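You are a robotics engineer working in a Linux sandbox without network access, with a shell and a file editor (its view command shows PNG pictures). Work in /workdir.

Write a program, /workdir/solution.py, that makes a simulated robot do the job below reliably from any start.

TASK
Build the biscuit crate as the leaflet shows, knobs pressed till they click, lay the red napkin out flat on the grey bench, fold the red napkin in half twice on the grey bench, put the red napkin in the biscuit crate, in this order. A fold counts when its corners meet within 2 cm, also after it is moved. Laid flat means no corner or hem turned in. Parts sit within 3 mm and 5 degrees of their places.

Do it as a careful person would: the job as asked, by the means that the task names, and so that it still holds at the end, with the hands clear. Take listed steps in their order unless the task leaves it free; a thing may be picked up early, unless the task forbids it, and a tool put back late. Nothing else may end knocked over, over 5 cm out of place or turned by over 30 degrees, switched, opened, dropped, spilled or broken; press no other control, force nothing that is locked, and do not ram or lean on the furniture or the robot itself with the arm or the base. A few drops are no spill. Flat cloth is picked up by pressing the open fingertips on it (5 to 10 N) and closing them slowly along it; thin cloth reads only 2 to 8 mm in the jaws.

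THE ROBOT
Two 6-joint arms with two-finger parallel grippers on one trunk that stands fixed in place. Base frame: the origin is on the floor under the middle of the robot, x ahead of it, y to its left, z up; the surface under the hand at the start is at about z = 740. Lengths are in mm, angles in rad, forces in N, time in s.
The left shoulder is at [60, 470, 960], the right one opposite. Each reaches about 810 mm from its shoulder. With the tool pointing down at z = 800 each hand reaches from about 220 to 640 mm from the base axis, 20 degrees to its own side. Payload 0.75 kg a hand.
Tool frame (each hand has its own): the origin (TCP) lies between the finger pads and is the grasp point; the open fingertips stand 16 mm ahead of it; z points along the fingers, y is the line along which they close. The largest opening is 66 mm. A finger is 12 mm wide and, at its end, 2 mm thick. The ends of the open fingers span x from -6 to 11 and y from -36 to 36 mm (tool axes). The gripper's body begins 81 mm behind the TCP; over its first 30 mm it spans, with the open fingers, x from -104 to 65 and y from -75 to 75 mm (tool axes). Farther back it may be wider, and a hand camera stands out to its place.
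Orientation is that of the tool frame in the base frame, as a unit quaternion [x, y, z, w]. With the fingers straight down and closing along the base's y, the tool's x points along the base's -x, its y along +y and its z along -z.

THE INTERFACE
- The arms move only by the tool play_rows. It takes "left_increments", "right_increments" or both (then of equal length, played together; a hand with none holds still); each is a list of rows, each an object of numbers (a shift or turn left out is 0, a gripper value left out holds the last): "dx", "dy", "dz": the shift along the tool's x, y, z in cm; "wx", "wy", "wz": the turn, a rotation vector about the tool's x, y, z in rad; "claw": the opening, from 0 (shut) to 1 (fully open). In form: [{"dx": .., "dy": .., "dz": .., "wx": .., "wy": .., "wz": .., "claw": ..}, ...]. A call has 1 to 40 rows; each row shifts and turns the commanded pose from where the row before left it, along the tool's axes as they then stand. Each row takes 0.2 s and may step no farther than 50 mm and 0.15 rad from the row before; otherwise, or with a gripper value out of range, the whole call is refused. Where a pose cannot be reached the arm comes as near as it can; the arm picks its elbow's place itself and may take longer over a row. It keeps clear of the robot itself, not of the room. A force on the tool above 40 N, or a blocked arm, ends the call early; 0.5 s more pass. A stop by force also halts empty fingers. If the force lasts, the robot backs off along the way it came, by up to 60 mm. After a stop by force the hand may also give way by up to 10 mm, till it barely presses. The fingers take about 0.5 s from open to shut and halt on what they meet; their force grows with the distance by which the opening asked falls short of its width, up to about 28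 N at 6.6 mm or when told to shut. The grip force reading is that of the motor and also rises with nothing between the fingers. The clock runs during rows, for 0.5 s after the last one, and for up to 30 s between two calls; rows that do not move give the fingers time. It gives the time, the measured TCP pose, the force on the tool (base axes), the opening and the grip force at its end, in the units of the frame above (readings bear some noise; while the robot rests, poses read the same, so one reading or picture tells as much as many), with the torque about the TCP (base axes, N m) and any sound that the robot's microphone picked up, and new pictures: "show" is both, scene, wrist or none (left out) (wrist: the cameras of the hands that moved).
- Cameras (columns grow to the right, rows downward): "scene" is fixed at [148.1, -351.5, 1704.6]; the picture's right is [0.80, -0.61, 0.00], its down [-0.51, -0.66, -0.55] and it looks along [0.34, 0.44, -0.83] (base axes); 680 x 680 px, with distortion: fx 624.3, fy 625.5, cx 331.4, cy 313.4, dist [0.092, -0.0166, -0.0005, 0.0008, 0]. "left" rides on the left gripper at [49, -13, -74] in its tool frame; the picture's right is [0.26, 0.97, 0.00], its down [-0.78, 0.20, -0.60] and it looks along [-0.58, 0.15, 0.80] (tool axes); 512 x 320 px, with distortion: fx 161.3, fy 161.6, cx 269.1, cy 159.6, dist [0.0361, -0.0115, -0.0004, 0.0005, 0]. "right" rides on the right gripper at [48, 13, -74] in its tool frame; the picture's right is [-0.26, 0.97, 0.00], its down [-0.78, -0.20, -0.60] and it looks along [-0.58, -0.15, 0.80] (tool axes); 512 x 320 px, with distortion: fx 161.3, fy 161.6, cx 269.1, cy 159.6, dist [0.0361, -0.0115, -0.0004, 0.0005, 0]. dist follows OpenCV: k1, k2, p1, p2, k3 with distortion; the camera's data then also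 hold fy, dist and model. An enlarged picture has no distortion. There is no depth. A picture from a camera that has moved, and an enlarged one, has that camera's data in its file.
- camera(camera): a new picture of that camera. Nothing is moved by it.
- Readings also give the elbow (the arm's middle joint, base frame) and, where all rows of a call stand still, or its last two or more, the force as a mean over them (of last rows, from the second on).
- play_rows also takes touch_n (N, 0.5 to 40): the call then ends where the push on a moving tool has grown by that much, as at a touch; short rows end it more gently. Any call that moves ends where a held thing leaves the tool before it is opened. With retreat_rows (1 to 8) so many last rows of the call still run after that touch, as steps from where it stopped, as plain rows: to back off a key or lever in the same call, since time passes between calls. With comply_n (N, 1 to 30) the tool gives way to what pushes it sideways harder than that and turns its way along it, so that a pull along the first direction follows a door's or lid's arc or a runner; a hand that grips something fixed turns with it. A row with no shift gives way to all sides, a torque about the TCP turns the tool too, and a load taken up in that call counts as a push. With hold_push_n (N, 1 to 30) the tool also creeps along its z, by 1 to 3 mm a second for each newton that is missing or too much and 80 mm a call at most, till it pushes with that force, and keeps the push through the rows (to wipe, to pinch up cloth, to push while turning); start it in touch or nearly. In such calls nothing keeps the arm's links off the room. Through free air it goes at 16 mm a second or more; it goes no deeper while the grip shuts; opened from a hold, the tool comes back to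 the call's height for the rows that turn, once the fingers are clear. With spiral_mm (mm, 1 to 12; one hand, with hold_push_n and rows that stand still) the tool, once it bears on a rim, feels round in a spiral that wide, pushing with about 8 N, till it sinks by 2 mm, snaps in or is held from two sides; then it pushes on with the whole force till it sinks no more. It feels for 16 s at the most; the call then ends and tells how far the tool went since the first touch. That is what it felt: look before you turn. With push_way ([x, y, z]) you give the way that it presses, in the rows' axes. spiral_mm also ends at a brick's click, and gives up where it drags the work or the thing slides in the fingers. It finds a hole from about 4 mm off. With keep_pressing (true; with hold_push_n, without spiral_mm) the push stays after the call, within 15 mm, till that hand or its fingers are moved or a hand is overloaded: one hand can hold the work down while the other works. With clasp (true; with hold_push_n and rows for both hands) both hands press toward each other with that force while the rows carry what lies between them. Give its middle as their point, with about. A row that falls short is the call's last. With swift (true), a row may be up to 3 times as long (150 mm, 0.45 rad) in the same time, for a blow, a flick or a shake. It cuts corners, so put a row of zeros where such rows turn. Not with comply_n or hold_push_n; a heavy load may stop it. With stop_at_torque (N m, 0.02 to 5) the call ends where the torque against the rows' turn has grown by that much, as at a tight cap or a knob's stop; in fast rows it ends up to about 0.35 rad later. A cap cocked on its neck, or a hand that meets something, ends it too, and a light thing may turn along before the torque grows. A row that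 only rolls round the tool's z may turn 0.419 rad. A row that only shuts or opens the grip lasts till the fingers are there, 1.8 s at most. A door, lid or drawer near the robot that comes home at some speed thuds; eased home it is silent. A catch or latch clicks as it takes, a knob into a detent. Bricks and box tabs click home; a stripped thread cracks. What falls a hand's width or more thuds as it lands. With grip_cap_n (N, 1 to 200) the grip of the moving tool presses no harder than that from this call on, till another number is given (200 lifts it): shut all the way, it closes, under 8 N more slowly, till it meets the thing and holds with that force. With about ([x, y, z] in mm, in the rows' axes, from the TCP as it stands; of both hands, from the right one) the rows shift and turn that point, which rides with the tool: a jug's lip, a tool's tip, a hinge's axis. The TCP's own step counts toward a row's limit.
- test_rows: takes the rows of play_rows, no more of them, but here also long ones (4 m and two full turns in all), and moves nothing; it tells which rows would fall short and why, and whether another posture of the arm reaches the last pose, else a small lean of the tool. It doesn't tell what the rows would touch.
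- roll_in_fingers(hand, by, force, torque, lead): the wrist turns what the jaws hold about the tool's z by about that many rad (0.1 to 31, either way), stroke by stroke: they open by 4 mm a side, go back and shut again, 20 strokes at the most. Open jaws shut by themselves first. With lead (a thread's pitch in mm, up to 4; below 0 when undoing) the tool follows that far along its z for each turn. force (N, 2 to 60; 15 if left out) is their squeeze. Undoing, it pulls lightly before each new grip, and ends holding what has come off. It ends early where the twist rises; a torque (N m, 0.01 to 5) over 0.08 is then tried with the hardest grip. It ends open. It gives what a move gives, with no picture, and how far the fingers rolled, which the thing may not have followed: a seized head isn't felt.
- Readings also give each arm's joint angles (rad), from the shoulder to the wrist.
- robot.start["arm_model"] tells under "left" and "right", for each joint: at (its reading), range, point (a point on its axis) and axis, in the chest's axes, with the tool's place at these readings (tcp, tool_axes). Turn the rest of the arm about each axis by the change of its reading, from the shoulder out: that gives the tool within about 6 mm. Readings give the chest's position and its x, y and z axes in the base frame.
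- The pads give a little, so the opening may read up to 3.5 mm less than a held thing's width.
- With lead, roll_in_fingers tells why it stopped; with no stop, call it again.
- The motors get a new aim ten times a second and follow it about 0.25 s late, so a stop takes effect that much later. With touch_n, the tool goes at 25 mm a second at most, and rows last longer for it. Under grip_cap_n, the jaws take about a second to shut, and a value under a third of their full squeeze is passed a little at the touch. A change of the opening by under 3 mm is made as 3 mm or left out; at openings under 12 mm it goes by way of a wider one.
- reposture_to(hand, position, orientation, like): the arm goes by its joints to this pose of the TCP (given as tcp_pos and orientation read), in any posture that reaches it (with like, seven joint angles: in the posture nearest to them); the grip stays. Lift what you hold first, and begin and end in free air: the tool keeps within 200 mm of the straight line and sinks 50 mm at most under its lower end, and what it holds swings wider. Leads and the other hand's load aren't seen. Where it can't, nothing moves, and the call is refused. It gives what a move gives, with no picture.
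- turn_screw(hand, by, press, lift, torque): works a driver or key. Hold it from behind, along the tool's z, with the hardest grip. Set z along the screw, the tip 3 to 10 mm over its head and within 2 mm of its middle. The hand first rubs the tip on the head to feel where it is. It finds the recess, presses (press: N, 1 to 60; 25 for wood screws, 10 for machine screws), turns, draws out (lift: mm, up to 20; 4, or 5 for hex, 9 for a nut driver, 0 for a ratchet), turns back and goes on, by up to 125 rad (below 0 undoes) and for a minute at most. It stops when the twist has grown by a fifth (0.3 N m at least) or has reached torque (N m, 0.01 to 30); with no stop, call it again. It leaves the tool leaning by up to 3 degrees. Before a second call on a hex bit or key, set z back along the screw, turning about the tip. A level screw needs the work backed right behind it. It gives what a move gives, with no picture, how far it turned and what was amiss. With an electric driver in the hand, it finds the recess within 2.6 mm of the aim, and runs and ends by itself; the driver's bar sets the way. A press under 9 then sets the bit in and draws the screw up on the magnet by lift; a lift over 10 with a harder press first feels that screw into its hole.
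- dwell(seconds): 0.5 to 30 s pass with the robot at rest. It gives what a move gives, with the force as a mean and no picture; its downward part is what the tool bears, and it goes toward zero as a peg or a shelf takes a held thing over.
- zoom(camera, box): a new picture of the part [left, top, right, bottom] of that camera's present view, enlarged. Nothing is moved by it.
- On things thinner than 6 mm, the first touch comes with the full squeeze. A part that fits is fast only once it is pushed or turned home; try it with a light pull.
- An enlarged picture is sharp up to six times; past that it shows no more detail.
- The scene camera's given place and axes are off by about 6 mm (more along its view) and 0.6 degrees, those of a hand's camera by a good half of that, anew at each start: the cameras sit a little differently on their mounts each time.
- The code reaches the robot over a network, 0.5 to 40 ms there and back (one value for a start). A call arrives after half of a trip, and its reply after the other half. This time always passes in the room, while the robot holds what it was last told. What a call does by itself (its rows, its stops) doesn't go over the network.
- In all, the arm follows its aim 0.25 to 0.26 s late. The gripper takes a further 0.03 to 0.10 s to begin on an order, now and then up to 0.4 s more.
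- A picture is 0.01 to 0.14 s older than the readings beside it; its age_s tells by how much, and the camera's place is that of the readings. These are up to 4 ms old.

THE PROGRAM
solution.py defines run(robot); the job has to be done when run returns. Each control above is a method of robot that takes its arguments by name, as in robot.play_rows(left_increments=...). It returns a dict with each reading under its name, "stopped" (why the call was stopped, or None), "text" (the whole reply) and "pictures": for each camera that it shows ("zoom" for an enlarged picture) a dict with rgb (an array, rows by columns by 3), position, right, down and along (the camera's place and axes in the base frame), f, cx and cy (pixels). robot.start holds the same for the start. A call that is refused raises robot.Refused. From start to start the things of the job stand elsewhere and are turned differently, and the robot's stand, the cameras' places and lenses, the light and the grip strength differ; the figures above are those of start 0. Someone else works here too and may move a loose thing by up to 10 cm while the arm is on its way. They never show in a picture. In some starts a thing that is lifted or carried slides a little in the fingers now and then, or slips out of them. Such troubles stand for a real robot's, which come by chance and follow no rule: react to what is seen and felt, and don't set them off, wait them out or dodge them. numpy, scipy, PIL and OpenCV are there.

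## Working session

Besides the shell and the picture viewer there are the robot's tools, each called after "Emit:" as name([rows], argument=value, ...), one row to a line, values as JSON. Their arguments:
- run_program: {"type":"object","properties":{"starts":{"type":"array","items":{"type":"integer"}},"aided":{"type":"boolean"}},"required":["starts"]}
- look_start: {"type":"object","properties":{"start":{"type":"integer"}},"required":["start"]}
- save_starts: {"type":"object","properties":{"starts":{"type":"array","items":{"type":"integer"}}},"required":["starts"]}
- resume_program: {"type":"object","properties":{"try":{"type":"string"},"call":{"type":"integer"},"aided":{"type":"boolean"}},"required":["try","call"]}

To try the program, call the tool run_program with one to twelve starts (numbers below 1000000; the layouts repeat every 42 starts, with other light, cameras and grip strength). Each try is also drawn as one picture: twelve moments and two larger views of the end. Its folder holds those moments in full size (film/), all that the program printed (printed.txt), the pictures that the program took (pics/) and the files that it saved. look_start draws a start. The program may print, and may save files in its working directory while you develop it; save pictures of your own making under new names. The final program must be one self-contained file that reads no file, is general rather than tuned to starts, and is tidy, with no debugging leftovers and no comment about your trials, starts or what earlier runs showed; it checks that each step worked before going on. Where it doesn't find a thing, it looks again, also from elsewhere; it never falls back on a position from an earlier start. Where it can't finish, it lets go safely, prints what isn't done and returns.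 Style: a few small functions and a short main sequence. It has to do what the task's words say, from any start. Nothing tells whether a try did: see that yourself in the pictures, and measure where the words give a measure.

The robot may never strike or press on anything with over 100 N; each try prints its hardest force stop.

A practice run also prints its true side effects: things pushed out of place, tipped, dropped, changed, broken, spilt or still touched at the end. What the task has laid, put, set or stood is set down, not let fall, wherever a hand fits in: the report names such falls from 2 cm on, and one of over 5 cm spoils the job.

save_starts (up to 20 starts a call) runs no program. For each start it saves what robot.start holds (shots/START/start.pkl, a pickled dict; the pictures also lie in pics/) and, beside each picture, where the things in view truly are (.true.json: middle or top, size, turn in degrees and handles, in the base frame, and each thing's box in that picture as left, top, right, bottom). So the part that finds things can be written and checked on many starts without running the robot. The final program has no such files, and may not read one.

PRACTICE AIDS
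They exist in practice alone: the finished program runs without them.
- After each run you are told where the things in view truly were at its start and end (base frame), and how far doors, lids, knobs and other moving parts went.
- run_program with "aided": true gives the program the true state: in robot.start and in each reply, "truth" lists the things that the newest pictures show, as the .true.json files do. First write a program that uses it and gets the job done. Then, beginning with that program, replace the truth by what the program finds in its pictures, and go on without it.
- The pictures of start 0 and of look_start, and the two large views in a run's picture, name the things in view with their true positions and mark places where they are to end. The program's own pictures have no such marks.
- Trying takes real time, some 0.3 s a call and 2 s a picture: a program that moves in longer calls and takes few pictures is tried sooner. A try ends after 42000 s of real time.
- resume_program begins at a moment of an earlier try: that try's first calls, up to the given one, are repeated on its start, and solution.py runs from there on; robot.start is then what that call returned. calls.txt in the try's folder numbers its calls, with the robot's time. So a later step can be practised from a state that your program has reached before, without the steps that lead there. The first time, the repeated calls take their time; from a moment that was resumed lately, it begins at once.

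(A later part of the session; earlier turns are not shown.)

```bash
cd /workdir; for s in 13 17 35; do echo "=== $s"; grep -B22 -m1 "BUILD FAILED" runs/093_start$s/log.txt | cut -c1-200; done
```

```text
=== 13
 243 #243 lifted l p [506.3 448.8 930. ] err [ 0.5  0.5 -0. ] [-0.1 -0.2  0.4] F [-1.1  0.6 -5.9] w 5.00
 250 #251   watch 0.05 0.67 part [ 1.2 -0.1 -4.6  0.1  3.7 -0.1] base [-0.3  0.2 -0. ] err [-1.9  0.4 -3.4] F [ 0.7 -1.1  3.2]
 250 #251    misfit 83.60 [ 0.9 -0.4 67.4  0.3 -0.2 83.8]
 255 #257   watch 0.03 0.70 part [ 0.  -0.1 -1.2  0.   0.2 -0. ] base [ 0.  -0.3  0. ] err [ 0.7 -0.9 -0.8] F [ 0.8 -3.6  6. ]
 255 #257    misfit 56.60 [-0.9  1.3 54.9 -0.9  0.3 54.3]
 259 #262   watch 0.03 0.68 part [ 0.  -0.1 -1.5 -0.  -0.5  0. ] base [0.3 0.1 0. ] err [ 0.7 -1.9 13.7] F [-1.6 -1.6 14.2]
 259 #262    misfit in [-1.1  3.2 55.8 -1.2  1.7 50. ]
 266 #267   watch 0.05 0.69 part [-0.1 -0.2 -2.6  0.  -0.3  0. ] base [-0.1  0.2  0. ] err [ 0.5 -3.1  5.1] F [ 3.8 -9.   9.9]
 266 #267    misfit wiggled [-0.9  5.6 45.2 -1.   2.5 38.1]
 271 #272   watch 0.54 0.62 part [ 4.7  0.2 -4.4  1.2 -8.6  1. ] base [-0.1 -1.5  0. ] err [ 3.  -6.7 37. ] F [-12.4  20.8  26.7]
 271 #272    misfit down [ -7.6   5.8  50.7 -11.8   6.2   7. ]
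 279 #279   watch 0.84 0.72 part [ 2.2 -0.1 -1.6 -1.  -5.4  0. ] base [-1.6  4.3 -0.2] err [ 1.3 -0.2 -3.5] F [-1.9  3.1  1.9]
 279 #279    misfit 83.60 [-4.8  3.8 88.9 -5.7  4.7 68.1]
 285 #285   watch 0.88 0.67 part [-0.3  0.2 -0.1 -0.3  0.  -0. ] base [-0.2  0.2  0. ] err [ 1.   0.6 -1.7] F [-0.7 -0.5  2.2]
 285 #285    misfit 56.60 [-0.8 -0.6 54.6 -0.8 -0.8 54.9]
 289 #290   watch 0.88 0.64 part [ 2.4  0.1 -0.3  0.  -3.3  0.1] base [-0.2  0.2  0. ] err [-1.1 -0.2  1.3] F [ 0.1 -5.   5.5]
 289 #290    misfit in [-1.3  0.  48.1 -1.6  0.8 35.1]
 296 #295   watch 0.87 0.64 part [ 0.3 -0.4 -0.2 -0.7  0.  -0. ] base [-0.1  2.2 -0.1] err [ -1.2   1.9 -12.1] F [  5.1 -14.1   0.5]
 296 #295    misfit wiggled [-1.1 -0.3 33.  -1.4  0.2 22.9]
 300 #296    TRUTH green fir side [395. -46. 775.]
 301 #300   watch 0.78 0.67 part [-0.4  0.3  0.2  0.5  0.5 -0.3] base [ 0.2 -0.4 -0.1] err [ 0.5 -0.4  4. ] F [  5.5 -14.2  10.9]
 301 #300    misfit down [-0.3 -0.3 -0.4 -0.3  0.5  0.7]
 304 #302 BUILD FAILED the left arm cannot reach [404. -36. 905.]
=== 17
 420 #419 crate 0 0.69 [0.1 0.1 0. ]
 420 #419 rise 1.67
 420 #419 plan 6.49
 430 #423 pick 0.82 [-0.6  1.8  0.9] [0.4 0.5 0.5] tool [ 0.3 -0.2 -0.9] [-0.8  0.5 -0.4]
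 430 #423 RETRY fit_knobs the left arm cannot reach [313. 336. 770.]
 440 #430 == knob 4
 442 #434 spots [280.4 360.9 276.8 424.8 318.8 333.9 311.4 268.2]
 450 #440 knob [280.4 360.9 756. ] [0.89, 0.44, 0.31, 0.53] [281.4 364.8 749.6] tilt 81.90 109.36
 450 #441 crate 0 0.68 [ 0.4  0.2 -0. ]
 450 #441 rise 1.09
 450 #441 plan 7.59
 461 #446 pick 0.86 [-1.   0.  -0.5] [-0.7 -0.3  0.1] tool [ 0.3 -0.6 -0.8] [ 0.1 -0.8  0.6]
 462 #447 at l p [276.8 379.9 836. ] err [ 2.2  2.  78.4] [ 0.3 -0.5 -0.2] F [ 1.6 -0.2  4.2] w 30.80
 464 #448 shut l p [276.7 379.4 835.9] err [ 2.1  1.5 78.3] [ 0.3 -0.8  0.2] F [2.3 2.5 3.1] w 0.00
 467 #450 == knob 4
 471 #455 spots [318.8 333.4 276.9 424.6 280.3 360.5 311.4 268. ]
 478 #461 knob [318.8 333.4 756. ] [0.81, 0.52, 0.35, 0.33] [317.4 332.  757.7] tilt 81.27 147.83
 478 #462 crate 0 0.70 [-0.5 -0.3  0. ]
 478 #462 rise 1.13
 478 #462 plan 6.52
 488 #466 pick 0.79 [-0.5  1.5  0.7] [0.6 0.7 0.6] tool [ 0.3 -0.2 -0.9] [-0.8  0.5 -0.4]
 488 #466 RETRY fit_knobs the left arm cannot reach [313. 336. 770.]
 488 #466 BUILD FAILED the left arm cannot reach [313. 336. 770.]
=== 35
 154 #168 plan 0.32 0.00
 159 #172 take 0.46 [-0.1  1.3  0.  -0.   0.  -0.1]
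 162 #174 shut l p [487.7 373.7 789.4] err [0.9 0.6 0.4] [-0.  -0.2 -0.3] F [-2.  -0.5  7.1] w 5.00
 164 #175    TRUTH red star side [483. 379. 795.]
 166 #176 lifted l p [485.9 374.7 928.5] err [-0.9  1.6 -1.5] [0.  0.2 0.1] F [-0.8  0.3 -7.1] w 5.00
 173 #184   watch 0.11 0.83 part [ 0.2  0.8 -0.5 -0.2  0.  -0.2] base [-0.9 -0.2  0.1] err [-0.3 -0.8 -0. ] F [-1.1  1.7  2.3]
 173 #184    misfit 83.60 [-0.3  1.5 82.3 -0.3  0.  83.8]
 178 #190   watch 0.11 0.82 part [ 0.   0.3  0.4 -0.7  0.  -0.2] base [-0.1  0.1 -0. ] err [-0.1  0.4  1. ] F [ 1.6 -1.1  2.6]
 178 #190    misfit 56.60 [-0.6  0.2 56.9 -0.6  0.3 59.1]
 181 #191    TRUTH red star side [289.  78. 798.]
 182 #195   watch 0.07 0.83 part [ 0.   0.2  0.1  0.1 -0.  -0. ] base [-0.1  0.4 -0. ] err [-0.2  0.5 -0.1] F [ 0.6 -0.6  3.6]
 182 #195    misfit in [-0.3 -0.2 41.2 -0.3 -0.1 40.1]
 185 #196    TRUTH red star side [289.  77. 775.]
 186 #200   watch 0.62 0.79 part [ 0.2 -1.8 -9.3  0.8  0.5  0.2] base [-0.2 -0.1 -0. ] err [ 0.5 -3.9 14.6] F [-3.6  5.1 23.2]
 186 #200    misfit down [6.3 1.1 1.  6.3 1.7 1.4]
 191 #203 == part green 0 1
 191 #203 plan 0.20 0.00
 195 #207 take 0.60 [-0.1  0.7  0.  -0.   0.  -0.1]
 199 #209 shut l p [487.5 303.1 789.1] err [0.9 0.4 0.1] [-0.1 -0.1  0.1] F [-5.5  1.8  4.1] w 5.00
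 200 #210    TRUTH green fir side [484. 308. 795.]
 202 #211    STOP play_rows stopped in row 4 (left hand): the held thing left the tool; the commanded pose is now the measured one
 202 #211 lifted l p [487.1 303.9 901.3] err [0. 0. 0.] [0. 0. 0.] F [ 3.5 -2.   2.2] w 0.00
 209 #216 BUILD FAILED a part has slipped out of the fingers
```

```bash
cd /workdir; grep -l "== part" runs/*/log.txt | wc -l; for f in $(grep -l "== part\|== knob" runs/*/log.txt); do awk -v f=$f '/== part|== knob/{on=1; what=$0} /CHECKPOINT built|BUILD FAILED/{on=0} on && /held thing|thud/{print f, what, "|", $0}' $f; done | cut -c1-220; echo; grep -h "  watch" runs/093*/log.txt | awk '{print $4}' | sort -n | awk '{a[NR]=$1} END{print NR, a[1], a[int(NR*.05)], a[int(NR*.1)], a[int(NR*.25)], a[int(NR*.5)]}'; grep -c "  watch 0\.[012]" runs/093*/log.txt; grep -i "slip\|slid" runs/093*/printed.txt | head
```

```text
19
runs/017_start1/log.txt  539 #511 == knob 1 |  597 #552    STOP play_rows stopped in row 22 (left hand): the held thing left the tool; the commanded pose is now the measured one
runs/093_start11/log.txt  541 #504 == knob 2 |  546 #510    SOUND heard: thud, thud, thud
runs/093_start35/log.txt  191 #203 == part green 0 1 |  202 #211    STOP play_rows stopped in row 4 (left hand): the held thing left the tool; the commanded pose is now the measured one

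285 0.00 0.07 0.42 0.61 0.70
runs/093_start0/log.txt:0
runs/093_start11/log.txt:0
runs/093_start13/log.txt:4
runs/093_start17/log.txt:0
runs/093_start2/log.txt:0
runs/093_start20/log.txt:0
runs/093_start27/log.txt:1
runs/093_start31/log.txt:1
runs/093_start35/log.txt:3
runs/093_start40/log.txt:1
runs/093_start5/log.txt:0
runs/093_start9/log.txt:11
runs/093_start35/printed.txt:BUILD FAILED a part has slipped out of the fingers
```

```bash
cd /workdir; cat lib/e_fit.py; python3 show.py 260 runs/093_start13/v0251_watch.jpg runs/093_start35/v0184_watch.jpg runs/093_start35/v0200_watch.jpg
```

```text
# ---------------------------------------------------------------- fitting shapes to pictures

class Guess:
    """The pose of a thing or a camera, and how unsure it is (mm along and degrees about its own axes)."""

    def __init__(self, T, shape=None, shift=0.0, tilt=0.0):
        self.shape, self.seen, self.matched = shape, 0, 0
        self.expect(T, shift, tilt)

    def expect(self, T, shift=0.0, tilt=0.0, axes=None):
        self.T = self.prior = T
        spread = np.r_[np.ones(3) * shift + 1e-3, np.radians(np.ones(3) * tilt) + 1e-6]
        axes = np.kron(np.eye(2), T[:3, :3] if axes is None else axes)
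        self.stiffness, self.doubt = axes / spread ** 2 @ axes.T, axes * spread ** 2 @ axes.T
        return self

    @property
    def corners(self):
        return apply(self.T, self.shape.corners)

    @property
    def share(self):
        """The share of its edges that the last fit found in the pictures."""
        return self.matched / max(self.seen, 40)


def blocked(things, starts, ways, shrink=0.12):
    hit = np.zeros(len(starts), bool)
    for thing in things:
        hit |= thing.shape.crossed(apply(inv(thing.T), starts), ways @ thing.T[:3, :3], shrink)
    return hit


def visible_edges(thing, things, picture, eye, outline_only):
    """Edge points of the thing that the camera should see, their normals in the picture, and which are outline."""
    shape, T = thing.shape, thing.T
    sight = apply(inv(T), eye[:3, 3]) - shape.points
    front = np.einsum("nkj,nj->nk", shape.faces, unit(sight))
    outline = front[:, 0] * front[:, 1] < 0
    crease = (front.min(1) > 0.12) & (shape.sharp | shape.rim)
    points = apply(T, shape.points)
    pixels = picture.project(points, eye)
    inside = np.all((pixels > 4) & (pixels < picture.size - 5), axis=1) & (apply(inv(eye), points)[:, 2] > 20)
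    i = np.flatnonzero(inside & (outline if outline_only else outline | crease))
    i = i[~blocked(things, points[i], eye[:3, 3] - points[i])]
    along = picture.project(apply(T, shape.points[i] + 0.1 * shape.along[i]), eye) - pixels[i]
    outward = unit(shape.faces[i].sum(1)) @ T[:3, :3].T
    normals = unit(along[:, ::-1] * [1, -1])
    normals *= np.sign(((picture.project(points[i] + 0.1 * outward, eye) - pixels[i]) * normals).sum(1) + 1e-9)[:, None]
    cells = np.column_stack([pixels[i] // 5, np.round(normals * 1.5)]).astype(int)
    keep = np.unique(cells, axis=0, return_index=True)[1]
    i, normals, outward = i[keep], normals[keep], outward[keep]
    beside = points[i] + 0.6 * outward
    alike = [t for t in things if t.shape.colour == shape.colour]
    free = outline[i] & ~blocked(alike, beside, 400 * unit(beside - eye[:3, 3]), 0)
    keep = free if outline_only else np.ones(len(i), bool)
    return shape.points[i][keep], pixels[i][keep], normals[keep], free[keep]


def profiles(image, pixels, normals, reach):
    """The image along each normal, from -reach to reach pixels."""
    at = (pixels[:, None] + normals[:, None] * np.arange(-reach, reach + 1)[:, None] - 0.5).astype(np.float32)
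    across = (normals[:, None, ::-1] * [1.2, -1.2]).astype(np.float32)
    return np.mean([cv2.remap(image, at + k * across, None, cv2.INTER_LINEAR, borderMode=cv2.BORDER_REPLICATE)
                    for k in (-1, 0, 1)], axis=0)


def find_edges(picture, colour, pixels, normals, free, reach, coarse):
    """How far along each normal the edge lies in the picture, and how clear it is (0 to 1)."""
    pad = 6
    own = ndimage.uniform_filter1d(profiles(picture.likeness(colour), pixels, normals, reach + pad), 4, axis=1, origin=-1)
    dark = profiles(picture.likeness("robot"), pixels, normals, reach + pad)
    span = np.arange(pad, pad + 2 * reach + 1)
    before, after = own[:, span - 3], own[:, span + 2]
    clear = 1 - dark[:, span + 3]
    if coarse:
        score = np.maximum(before - after, 0) * clear
    else:
        line = profiles(picture.smooth, pixels, normals, reach + pad)
        slope = np.linalg.norm(line[:, span + 1] - line[:, span - 1], axis=2)
        broad = np.linalg.norm(line[:, span + 4] - line[:, span - 4], axis=2)
        slope *= (slope > 0.3 * broad)
        strength = slope / (slope + 6 + 0.04 * line[:, span].mean(2))
        peak = slope >= ndimage.maximum_filter1d(slope, 3, axis=1)
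        score = strength * peak * clear * np.maximum(before, 0.05) * np.where(free[:, None], 1 - 0.7 * after, 0.8)
    offsets = span - pad - reach
    best = np.argmax(score * np.exp(-0.6 * (offsets / reach) ** 2), axis=1)
    rows, found = np.arange(len(best)), offsets[best].astype(float)
    if not coarse:
        a, b, c = (np.linalg.norm(line[rows, span[best] + k + 1] - line[rows, span[best] + k - 1], axis=1) for k in (-1, 0, 1))
        found += np.clip(0.5 * (a - c) / np.minimum(a - 2 * b + c, -1e-6), -1, 1)
    return found, np.clip(score[rows, best] * 2 - 0.3, 0, 1)


def fit(views, things, others=(), reaches=(8, 5, 3, 1.5, 0.8, 0.6)):
    """Moves the things and the cameras until the things' edges lie on those in the pictures.

    views: (picture, Guess of its camera); others: things that only hide; reaches: how far (mm) each round looks."""
    unknowns = list(things) + list({id(eye): eye for _, eye in views}.values())
    slot = {id(g): slice(6 * k, 6 * k + 6) for k, g in enumerate(unknowns)}
    for reach in reaches:
        coarse, matches = reach > 2.0, []
        for thing in things:
            thing.seen = thing.matched = 0
            for picture, eye in views:
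                points, pixels, normals, free = visible_edges(thing, list(things) + list(others), picture, eye.T, coarse)
                if len(points) < 4:
                    continue
                scale = picture.f / np.median(apply(inv(eye.T) @ thing.T, points)[:, 2])
                span = int(np.clip(reach * scale, 5 if coarse else 2, 70))
                found, clear = find_edges(picture, thing.shape.colour, pixels, normals, free, span, coarse)
                matches.append((thing, picture, eye, points, normals, (pixels * normals).sum(1) + found, clear, span, scale))
        for shrink in (1.0, 0.6, 0.4, 0.3):
            H = block_diag(*[g.stiffness for g in unknowns])
            pull = np.concatenate([g.stiffness @ gap(g.T, g.prior) for g in unknowns])
            for thing, picture, eye, points, normals, target, clear, span, scale in matches:
                world = apply(thing.T, points)
                local = apply(inv(eye.T), world)
                miss = target - (picture.project(world, eye.T) * normals).sum(1)
                slope = np.column_stack([normals, -(normals * local[:, :2]).sum(1) / local[:, 2]])
                slope = (slope * picture.f / local[:, 2:]) @ eye.T[:3, :3].T
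                J = np.zeros((len(world), len(H)))
                J[:, slot[id(thing)]] = np.hstack([slope, np.cross(world - thing.T[:3, 3], slope)])
                J[:, slot[id(eye)]] = -np.hstack([slope, np.cross(world - eye.T[:3, 3], slope)])
                width = max(span * shrink, 0.8)
                noise = (0.5 * width + 2 if coarse else 0.6) + 0.15 * scale
                weight = clear / (1 + (miss / width) ** 2) ** 2 / noise ** 2 / 8
                H += J.T @ (J * weight[:, None])
                pull += J.T @ (weight * miss)
                if shrink == 0.3:
                    thing.seen += len(miss)
                    thing.matched += int(((np.abs(miss) < max(1.0, 0.4 * scale)) & (clear > 0.2)).sum())
            step = np.linalg.solve(H, pull)
            for g in unknowns:
                g.T = nudged(g.T, step[slot[id(g)]])
    doubt = np.linalg.inv(H)
    for g in unknowns:
        g.doubt = doubt[slot[id(g)], slot[id(g)]]
    return matches


def paint(things, to_pixels, eye, size):
    """A picture of the things as the eye sees them: in each pixel the number of the thing, or -1."""
    canvas = np.full(size[::-1], -1, np.int16)
    solids = [(k, apply(thing.T, vertices)) for k, thing in enumerate(things) for vertices in thing.shape.vertices]
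    for k, points in sorted(solids, key=lambda s: -np.linalg.norm(s[1].mean(0) - eye[:3, 3]) - 1e3 * (s[1][:, 2].max() < BENCH + 9)):
        cv2.fillConvexPoly(canvas, cv2.convexHull(np.round((to_pixels(points) - 0.5) * 8).astype(np.int32)), k, shift=3)
    return canvas


def search(picture, eye, things, reach, yaws, cell=2.5):
    """Shifts and turns a group of things over the bench to where its colours suit the picture best. Gives that score."""
    middle = np.vstack([t.corners for t in things]).mean(0)
    half = int(max(np.linalg.norm(t.corners - middle, axis=1).max() for t in things) / cell) + 25
    span = np.arange(-half - int(reach / cell), half + int(reach / cell)) * cell + cell / 2
    plane = middle + span[None, :, None] * X + span[:, None, None] * Y
    at = (picture.project(plane, eye) - 0.5).astype(np.float32)
    flat = lambda image: cv2.remap(image, at, None, cv2.INTER_LINEAR)
    free = flat(1 - picture.likeness("robot"))
    signs = {colour: (2 * flat(picture.likeness(colour)) - 1) * free for colour in {t.shape.colour for t in things} - {"grey"}}
    on_plane = lambda p: (eye[:2, 3] + (p - eye[:3, 3])[:, :2] * ((middle[2] - eye[2, 3]) / (p[:, 2:] - eye[2, 3])) - middle[:2]) / cell + half
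    best = (-np.inf, None)
    for yaw in yaws:
        motion = frame(middle, turn(Z, yaw)) @ frame(-middle)
        labels = paint([Guess(motion @ t.T, t.shape) for t in things], on_plane, eye, (2 * half, 2 * half))
        ring = cv2.dilate(np.uint8(labels >= 0), np.ones((11, 11))) & (labels < 0)
        score = 0
        for colour, sign in signs.items():
            own = np.isin(labels, [k for k, t in enumerate(things) if t.shape.colour == colour])
            weights = own / max(own.sum(), 200) - 0.5 * ring / ring.sum()
            score = score + cv2.matchTemplate(sign, weights.astype(np.float32), cv2.TM_CCORR) / (1.5 * len(signs))
        _, top, _, (column, row) = cv2.minMaxLoc(score)
        best = max(best, (top, shifted(motion, (np.array([column, row, int(reach / cell)]) - int(reach / cell)) * cell)), key=lambda b: b[0])
    for thing in things:
        thing.T = best[1] @ thing.T
    return best[0]
(1248, 780)
```

View /workdir/tmp/m.jpg

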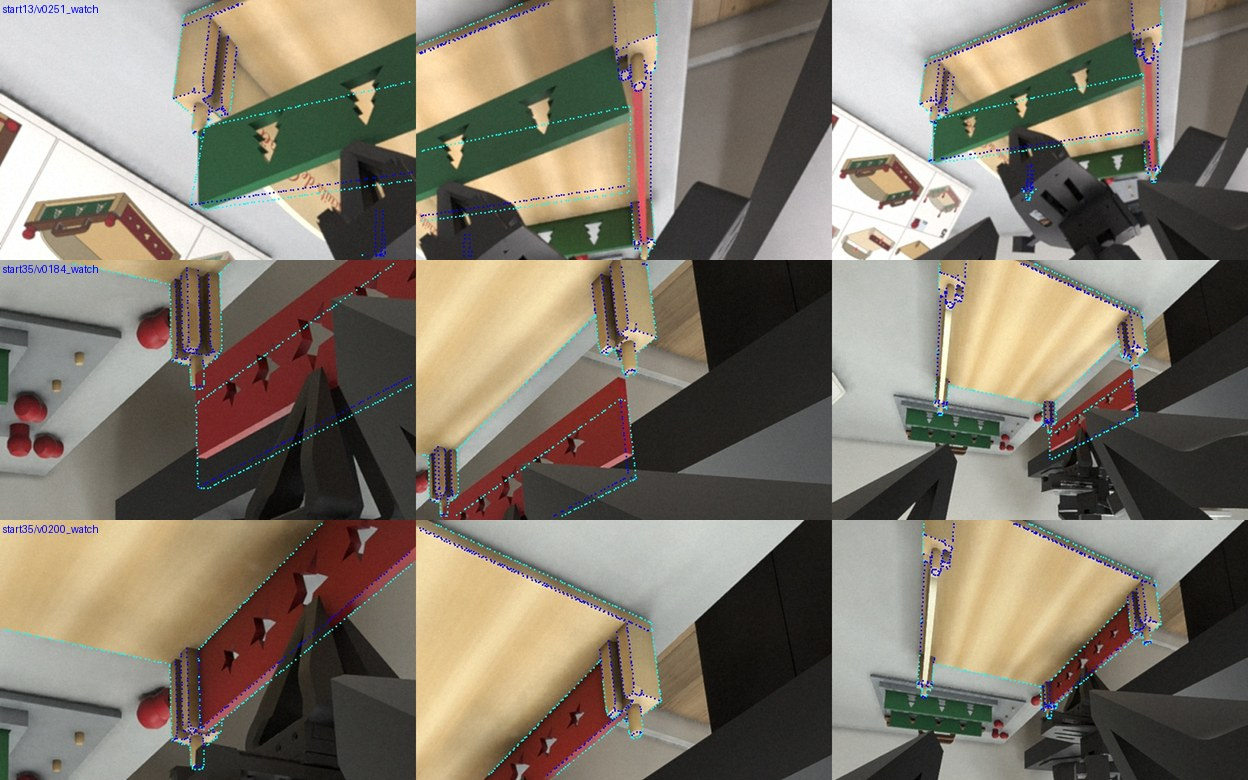

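```bash
cd /workdir; awk '/== part/{f=1} /== knob/{f=0} f' runs/093_start9/log.txt | grep -vE "edges|errors|crate 0|plan" | cut -c1-170 | head -120
```

```text
 116 #123 == part cream 1 0
 120 #127 take 0.75 [ 0.7  1.9  0.  -0.   0.   0.1]
 124 #129 shut l p [476.6 338.9 809.5] err [-0.1 -0.1 -0.5] [-0.2 -0.2 -0. ] F [-1.6 -0.7  4.1] w 5.30
 127 #131 lifted l p [475.7 339.  930.2] err [-1.  -0.1  0.2] [-0.   0.1  0.1] F [-2.4 -0.5 -7.5] w 5.30
 133 #139   watch 0.76 0.83 part [-0.1  2.6 -1.2  0.4 -0.2 -0.1] base [ 0.4 -0.  -0.1] err [ 0.2 -0.2 -2.6] F [ 3.2 -1.2  3.5]
 133 #139    misfit 83.60 [ 2.8 -0.  78.5  2.8  0.3 81.1]
 138 #145   watch 0.48 0.81 part [-0.2 -1.3 -5.8 -1.1 -0.1  0.1] base [0.1 0.2 0. ] err [-1.3  0.1 -2.8] F [ 2.9 -2.3  3.4]
 138 #145    misfit 56.60 [-1.5  2.8 50.2 -1.5  1.1 45.8]
 142 #150   watch 0.38 0.80 part [-0.1 -0.1 -0.3 -0.1  0.1  0.1] base [-0.2  0.1  0.1] err [ 0.1  0.1 -1.1] F [-1.6  2.1  2.2]
 142 #150    misfit in [-0.1 -0.1 38.9 -0.1 -0.  39.5]
 146 #151    TRUTH cream arched side [515.  73. 786.]
 147 #155   watch 0.37 0.75 part [-0.  -0.   0.3  0.2 -0.1 -0.1] base [ 0.1  0.  -0. ] err [ 0.6 -0.5  4. ] F [ 6.8 -3.3 12.5]
 147 #155    misfit down [-0.7 -0.6  0.3 -0.7 -0.9  0.2]
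 151 #158 == part red -1 0
 156 #162 take 0.55 [ 0.2  1.7  0.  -0.   0.   0. ]
 160 #164 shut l p [479.3 373.7 788.8] err [ 1.1 -0.1 -0.2] [ 0.2 -0.2 -0.1] F [-1.1 -0.2  5.9] w 4.90
 161 #165    TRUTH red star side [468. 373. 796.]
 163 #166 lifted l p [476.8 374.2 928. ] err [-1.3  0.4 -2. ] [ 0.   0.2 -0.1] F [-1.3  0.2 -6.7] w 4.90
 170 #174   watch 0.57 0.81 part [-0.2 -2.5 -0.7 -0.4  0.1 -0.3] base [ 0.8 -0.1  0. ] err [ 0.2  1.1 -1. ] F [1.5 0.5 2.4]
 170 #174    misfit 83.60 [ 1.2  0.4 81.5  1.2 -1.9 82.4]
 175 #180   watch 0.66 0.82 part [-0.1 -1.2 -0.3 -2.   0.1 -0.3] base [ 0.  -0.4  0. ] err [ 1.3 -0.2  0.8] F [ 0.7 -1.5  3.2]
 175 #180    misfit 56.60 [ 1.   1.3 53.3  0.8  1.2 60.9]
 180 #185   watch 0.70 0.79 part [-0.2 -1.3  0.3 -2.9  0.   0.1] base [-0.  -0.3 -0. ] err [0.  0.2 1. ] F [1.2 0.1 6.6]
 180 #185    misfit in [ 1.2 -0.2 35.7  0.8  0.4 48.2]
 187 #190   watch 0.73 0.80 part [ 0.1 -0.6  0.1 -0.3 -0.1 -0. ] base [-0.6  0.1  0.1] err [-1.4  0.8 -4.5] F [ 2.6 -3.8  2.8]
 187 #190    misfit wiggled [ 0.7 -0.8 31.   0.4 -1.  42.1]
 191 #191    TRUTH red star side [284.  74. 775.]
 192 #195   watch 0.56 0.68 part [-0.  -0.   0.2  0.2  0.   0. ] base [ 0.2 -0.1  0.1] err [-0.4 -0.5  3.4] F [ 0.9  0.9 12.3]
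 192 #195    misfit down [ 0.3 -0.2 -0.   0.3 -0.8 -0.8]
 196 #198 == part green 0 1
 200 #202 take 0.38 [ 0.3  1.4  0.  -0.   0.   0.2]
 204 #204 shut l p [473.6 304.  788.3] err [-1.   0.4 -0.7] [-0.2  0.1 -0.4] F [-0.5  0.5  3.3] w 4.90
 207 #206 lifted l p [472.5 304.1 926.9] err [-2.1  0.4 -3.1] [-0.   0.3  0.1] F [-2.5 -0.4 -7.1] w 4.90
 214 #214   watch 0.06 0.81 part [-0.   0.1  2.  -0.   0.4 -0. ] base [-1.   0.2  0. ] err [ 0.2 -0.5 -0.2] F [ 2.  -0.6  3.7]
 214 #214    misfit 83.60 [ 1.3 -1.  85.8  1.3 -0.3 85. ]
 219 #220   watch 0.06 0.72 part [-0.6  0.   0.  -0.  -0.2  0. ] base [-0.   0.1  0. ] err [0.8 0.3 0. ] F [ 1.6 -0.6  3.9]
 219 #220    misfit 56.60 [ 0.5  0.  55.6  0.4  0.5 57.6]
 223 #225   watch 0.06 0.71 part [ 0.1 -0.1  1.2  0.   0.6 -0.1] base [ 0.  -0.1  0. ] err [ 0.   0.4 -0.4] F [ 0.9 -0.4  3.6]
 223 #225    misfit in [-0.   0.2 42.9 -0.   0.8 39.9]
 227 #226    TRUTH green fir side [401. 189. 775.]
 228 #230   watch 0.00 0.59 part [ 0.1 -0.  -0.3  0.   0.  -0. ] base [ 0.6  0.  -0. ] err [ 3.3  0.1 16.3] F [-6.2  8.  28.8]
 228 #230    misfit down [ 3.2 -0.4 10.3  3.2  0.1 13.6]
 236 #237   watch 0.06 0.79 part [-1.3  0.1  3.3 -0.   0.1  0. ] base [-1.6  0.5  0.3] err [-0.5  0.8  1. ] F [ 0.9 -0.7  3.8]
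 236 #237    misfit 83.60 [ 0.4  1.8 87.8  0.4 -0.7 87.8]
 241 #243   watch 0.08 0.74 part [-0.9 -0.   1.2  0.   0.2 -0.1] base [-0.4  0.2  0. ] err [-0.6  1.2  0.2] F [ 2.3 -0.8  3.8]
 241 #243    misfit 56.60 [-1.   1.2 58.1 -1.   0.9 57.8]
 246 #248   watch 0.06 0.71 part [-0.1 -0.   0.6  0.   0.2 -0. ] base [ 0.1 -0.1  0. ] err [-0.4  0.4 -0.3] F [ 1.9 -1.   3.6]
 246 #248    misfit in [-0.7  0.7 41.5 -0.7  0.5 40.3]
 250 #253   watch 0.00 0.59 part [-0.  -0.  -0.4  0.   0.3 -0. ] base [ 0.5  0.2 -0. ] err [ 2.9  0.1 15.6] F [-7.7  8.3 28.6]
 250 #253    misfit down [ 2.7 -0.3 10.5  2.7 -0.3 11.9]
 259 #260   watch 0.05 0.78 part [-1.1  0.1  0.5 -0.  -0.3  0. ] base [-1.3  0.6  0.4] err [-1.3  1.  -0.3] F [ 0.7 -1.1  3.6]
 259 #260    misfit 83.60 [-0.5  1.7 83.8 -0.6 -0.6 83.8]
 264 #266   watch 0.10 0.75 part [-0.7 -0.1 -1.1  0.1 -0.3 -0. ] base [-0.4  0.3 -0. ] err [-0.2  0.2 -1.9] F [ 1.6 -1.4  3.5]
 264 #266    misfit 56.60 [-0.6 -0.8 53.5 -0.6  0.5 53.8]
 268 #271   watch 0.04 0.70 part [-0.1  0.   0.2 -0.   0.   0. ] base [ 0. -0.  0.] err [0.8 0.7 0.1] F [ 1.4 -1.5  3.5]
 268 #271    misfit in [ 0.7  0.7 41.1  0.7  0.7 40.5]
 272 #276   watch 0.57 0.70 part [-0.7 -0.2 -9.3  0.5  0.3 -0.1] base [ 0.6  0.1 -0. ] err [ 2.2 -0.  13.9] F [-8.   4.4 27.4]
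 272 #276    misfit down [ 1.1 -0.7  0.4  1.1 -0.6  0.8]
 278 #279 == part green 0 -1
 282 #283 take 0.41 [ 1.   1.9  0.   0.  -0.  -0. ]
 286 #285 shut l p [480.9 409.5 787.6] err [ 0.5  0.7 -0.1] [ 0.1 -0.2 -0.1] F [ 8.4 -1.   9. ] w 4.90
 287 #286    TRUTH green fir side [471. 409. 797.]
 289 #287 lifted l p [478.8 410.5 928.4] err [-1.6  1.7 -1.6] [ 0.2  0.  -0.2] F [-2.2  0.5 -6.1] w 4.90
 296 #295   watch 0.78 0.65 part [-0.7  0.2 -0.5 -0.   0.5 -0. ] base [-0.3 -0.3 -0. ] err [-0.8 -0.6 -2.7] F [ 1.3 -2.3  3.4]
 296 #295    misfit 83.60 [ 1.3 -0.2 78.9  1.3  0.2 82. ]
 300 #301   watch 0.77 0.67 part [-0.3 -0.1 -0.4 -0.  -0.1 -0. ] base [-0.2 -0.   0.1] err [-0.1 -0.1 -1.6] F [ 1.5 -2.4  2.7]
 300 #301    misfit 56.60 [ 0.7  0.5 54.2  0.7 -0.4 54.9]
 304 #306   watch 0.77 0.68 part [-0.4 -0.1 -0.2  0.   0.2 -0. ] base [-0.   0.1  0. ] err [-0.4  0.7 -1. ] F [ 0.7 -0.4  2.2]
 304 #306    misfit in [ 0.7 -0.7 39.3  0.7 -0.6 39.6]
 308 #307    TRUTH green fir side [398. -40. 775.]
 309 #311   watch 0.67 0.65 part [-0.5 -0.1  0.7  0.1  0.2 -0.1] base [ 0.3 -0.1 -0. ] err [ 0.4 -0.   3.1] F [-2.8  5.   8.2]
 309 #311    misfit down [ 0.1 -0.3 -0.3  0.1  0.  -0.2]
 314 #314 == part brown 0 1
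 318 #318 take 0.41 [ 1.5  2.   0.  -0.   0.  -0. ]
 322 #320 shut l p [482.8 446.5 793.9] err [-0.6 -0.2 -1.1] [-0.2 -0.2 -0.2] F [ 6.2 -0.6  7.4] w 8.30
 325 #322 lifted l p [481.6 447.3 927.8] err [-1.7  0.6 -2.2] [-0.3  0.2  0.1] F [-0.6  0.5 -7.3] w 8.50
 332 #330   watch 0.56 0.73 part [ 0.4  0.1 -0.6  0.1 -0.4 -0. ] base [-0.1 -0.2 -0.1] err [ 0.7 -1.2 -0.4] F [ 1.1 -1.5  3.9]
 332 #330    misfit 33.00 [ 0.9 -1.8 31.5  0.9 -0.4 32.4]
 336 #336   watch 0.61 0.73 part [-0.2  0.  -0.1  0.1  0.1 -0.1] base [ 0.1 -0.   0. ] err [ 0.1 -0.  -0.1] F [ 1.5 -0.8  3.6]
 336 #336    misfit 25.00 [ 0.1  0.  24.2  0.1 -0.  25.4]
 340 #341   watch 0.51 0.69 part [ 0.2  0.1  0.   0.1 -0.1 -0.1] base [ 0.2 -0.   0. ] err [-0.2  0.3  0.6] F [ 0.6 -2.1  4.3]
 340 #341    misfit in [-0.2  0.5  9.5 -0.2  0.   9.7]
 343 #346   watch 0.66 0.68 part [-0.7 -0.   0.2  0.  -0.1 -0.1] base [-0.1  0.2  0. ] err [ 1.  -0.4  4.1] F [ 2.9 -2.3 14.7]
 343 #346    misfit down [ 0.5 -0.4 -0.   0.5 -1.   0.7]
 347 #349 == part brown 0 -1
 351 #354 take 0.50 [ 2.6  2.2  0.  -0.   0.   0.1]
 355 #356 shut l p [486.3 489.5 793.9] err [ 0.  -0.3  0.1] [ 0.1  0.1 -0. ] F [-4.   0.2  2.7] w 9.40
 358 #358 lifted l p [484.4 489.5 930.8] err [-1.9 -0.3  0.8] [-0.1  0.2 -0.2] F [-2.4 -0.3 -6. ] w 9.40
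 366 #367   watch 0.77 0.61 part [ 2.7  0.  -0.4 -0.3 -4.1  0.1] base [-0.2  0.1  0. ] err [-0.5 -0.9 -3.2] F [ 1.1 -3.2  3.6]
 366 #367    misfit 33.00 [-2.   1.2 37.2 -2.5  0.7 21.6]
 370 #373   watch 0.77 0.62 part [ 0.1 -0.1 -0.2 -0.1 -0.2  0.1] base [0.1 0.  0. ] err [-0.9  0.4 -2.8] F [ 0.3 -1.6  2.4]
 370 #373    misfit 25.00 [ 1.  -0.2 22.   1.  -0.7 22. ]
 374 #378   watch 0.74 0.56 part [ 0.5  0.   0.1  0.  -0.3 -0.1] base [ 0.1 -0.1 -0. ] err [ 0.2  0.2 -0.1] F [ 1.8 -4.8  3.6]
 374 #378    misfit in [-0.6 -0.6  9.6 -0.6  0.2  8.4]
 378 #383   watch 0.73 0.52 part [-0.3 -0.   0.2  0.3  0.3 -0.2] base [ 0.2 -0.1  0. ] err [ 0.8 -0.   3.9] F [ 2.3 -7.6  9.4]
 378 #383    misfit down [-0.4  0.6  0.4 -0.4 -0.1 -0.2]
 382 #386 CHECKPOINT walls
```

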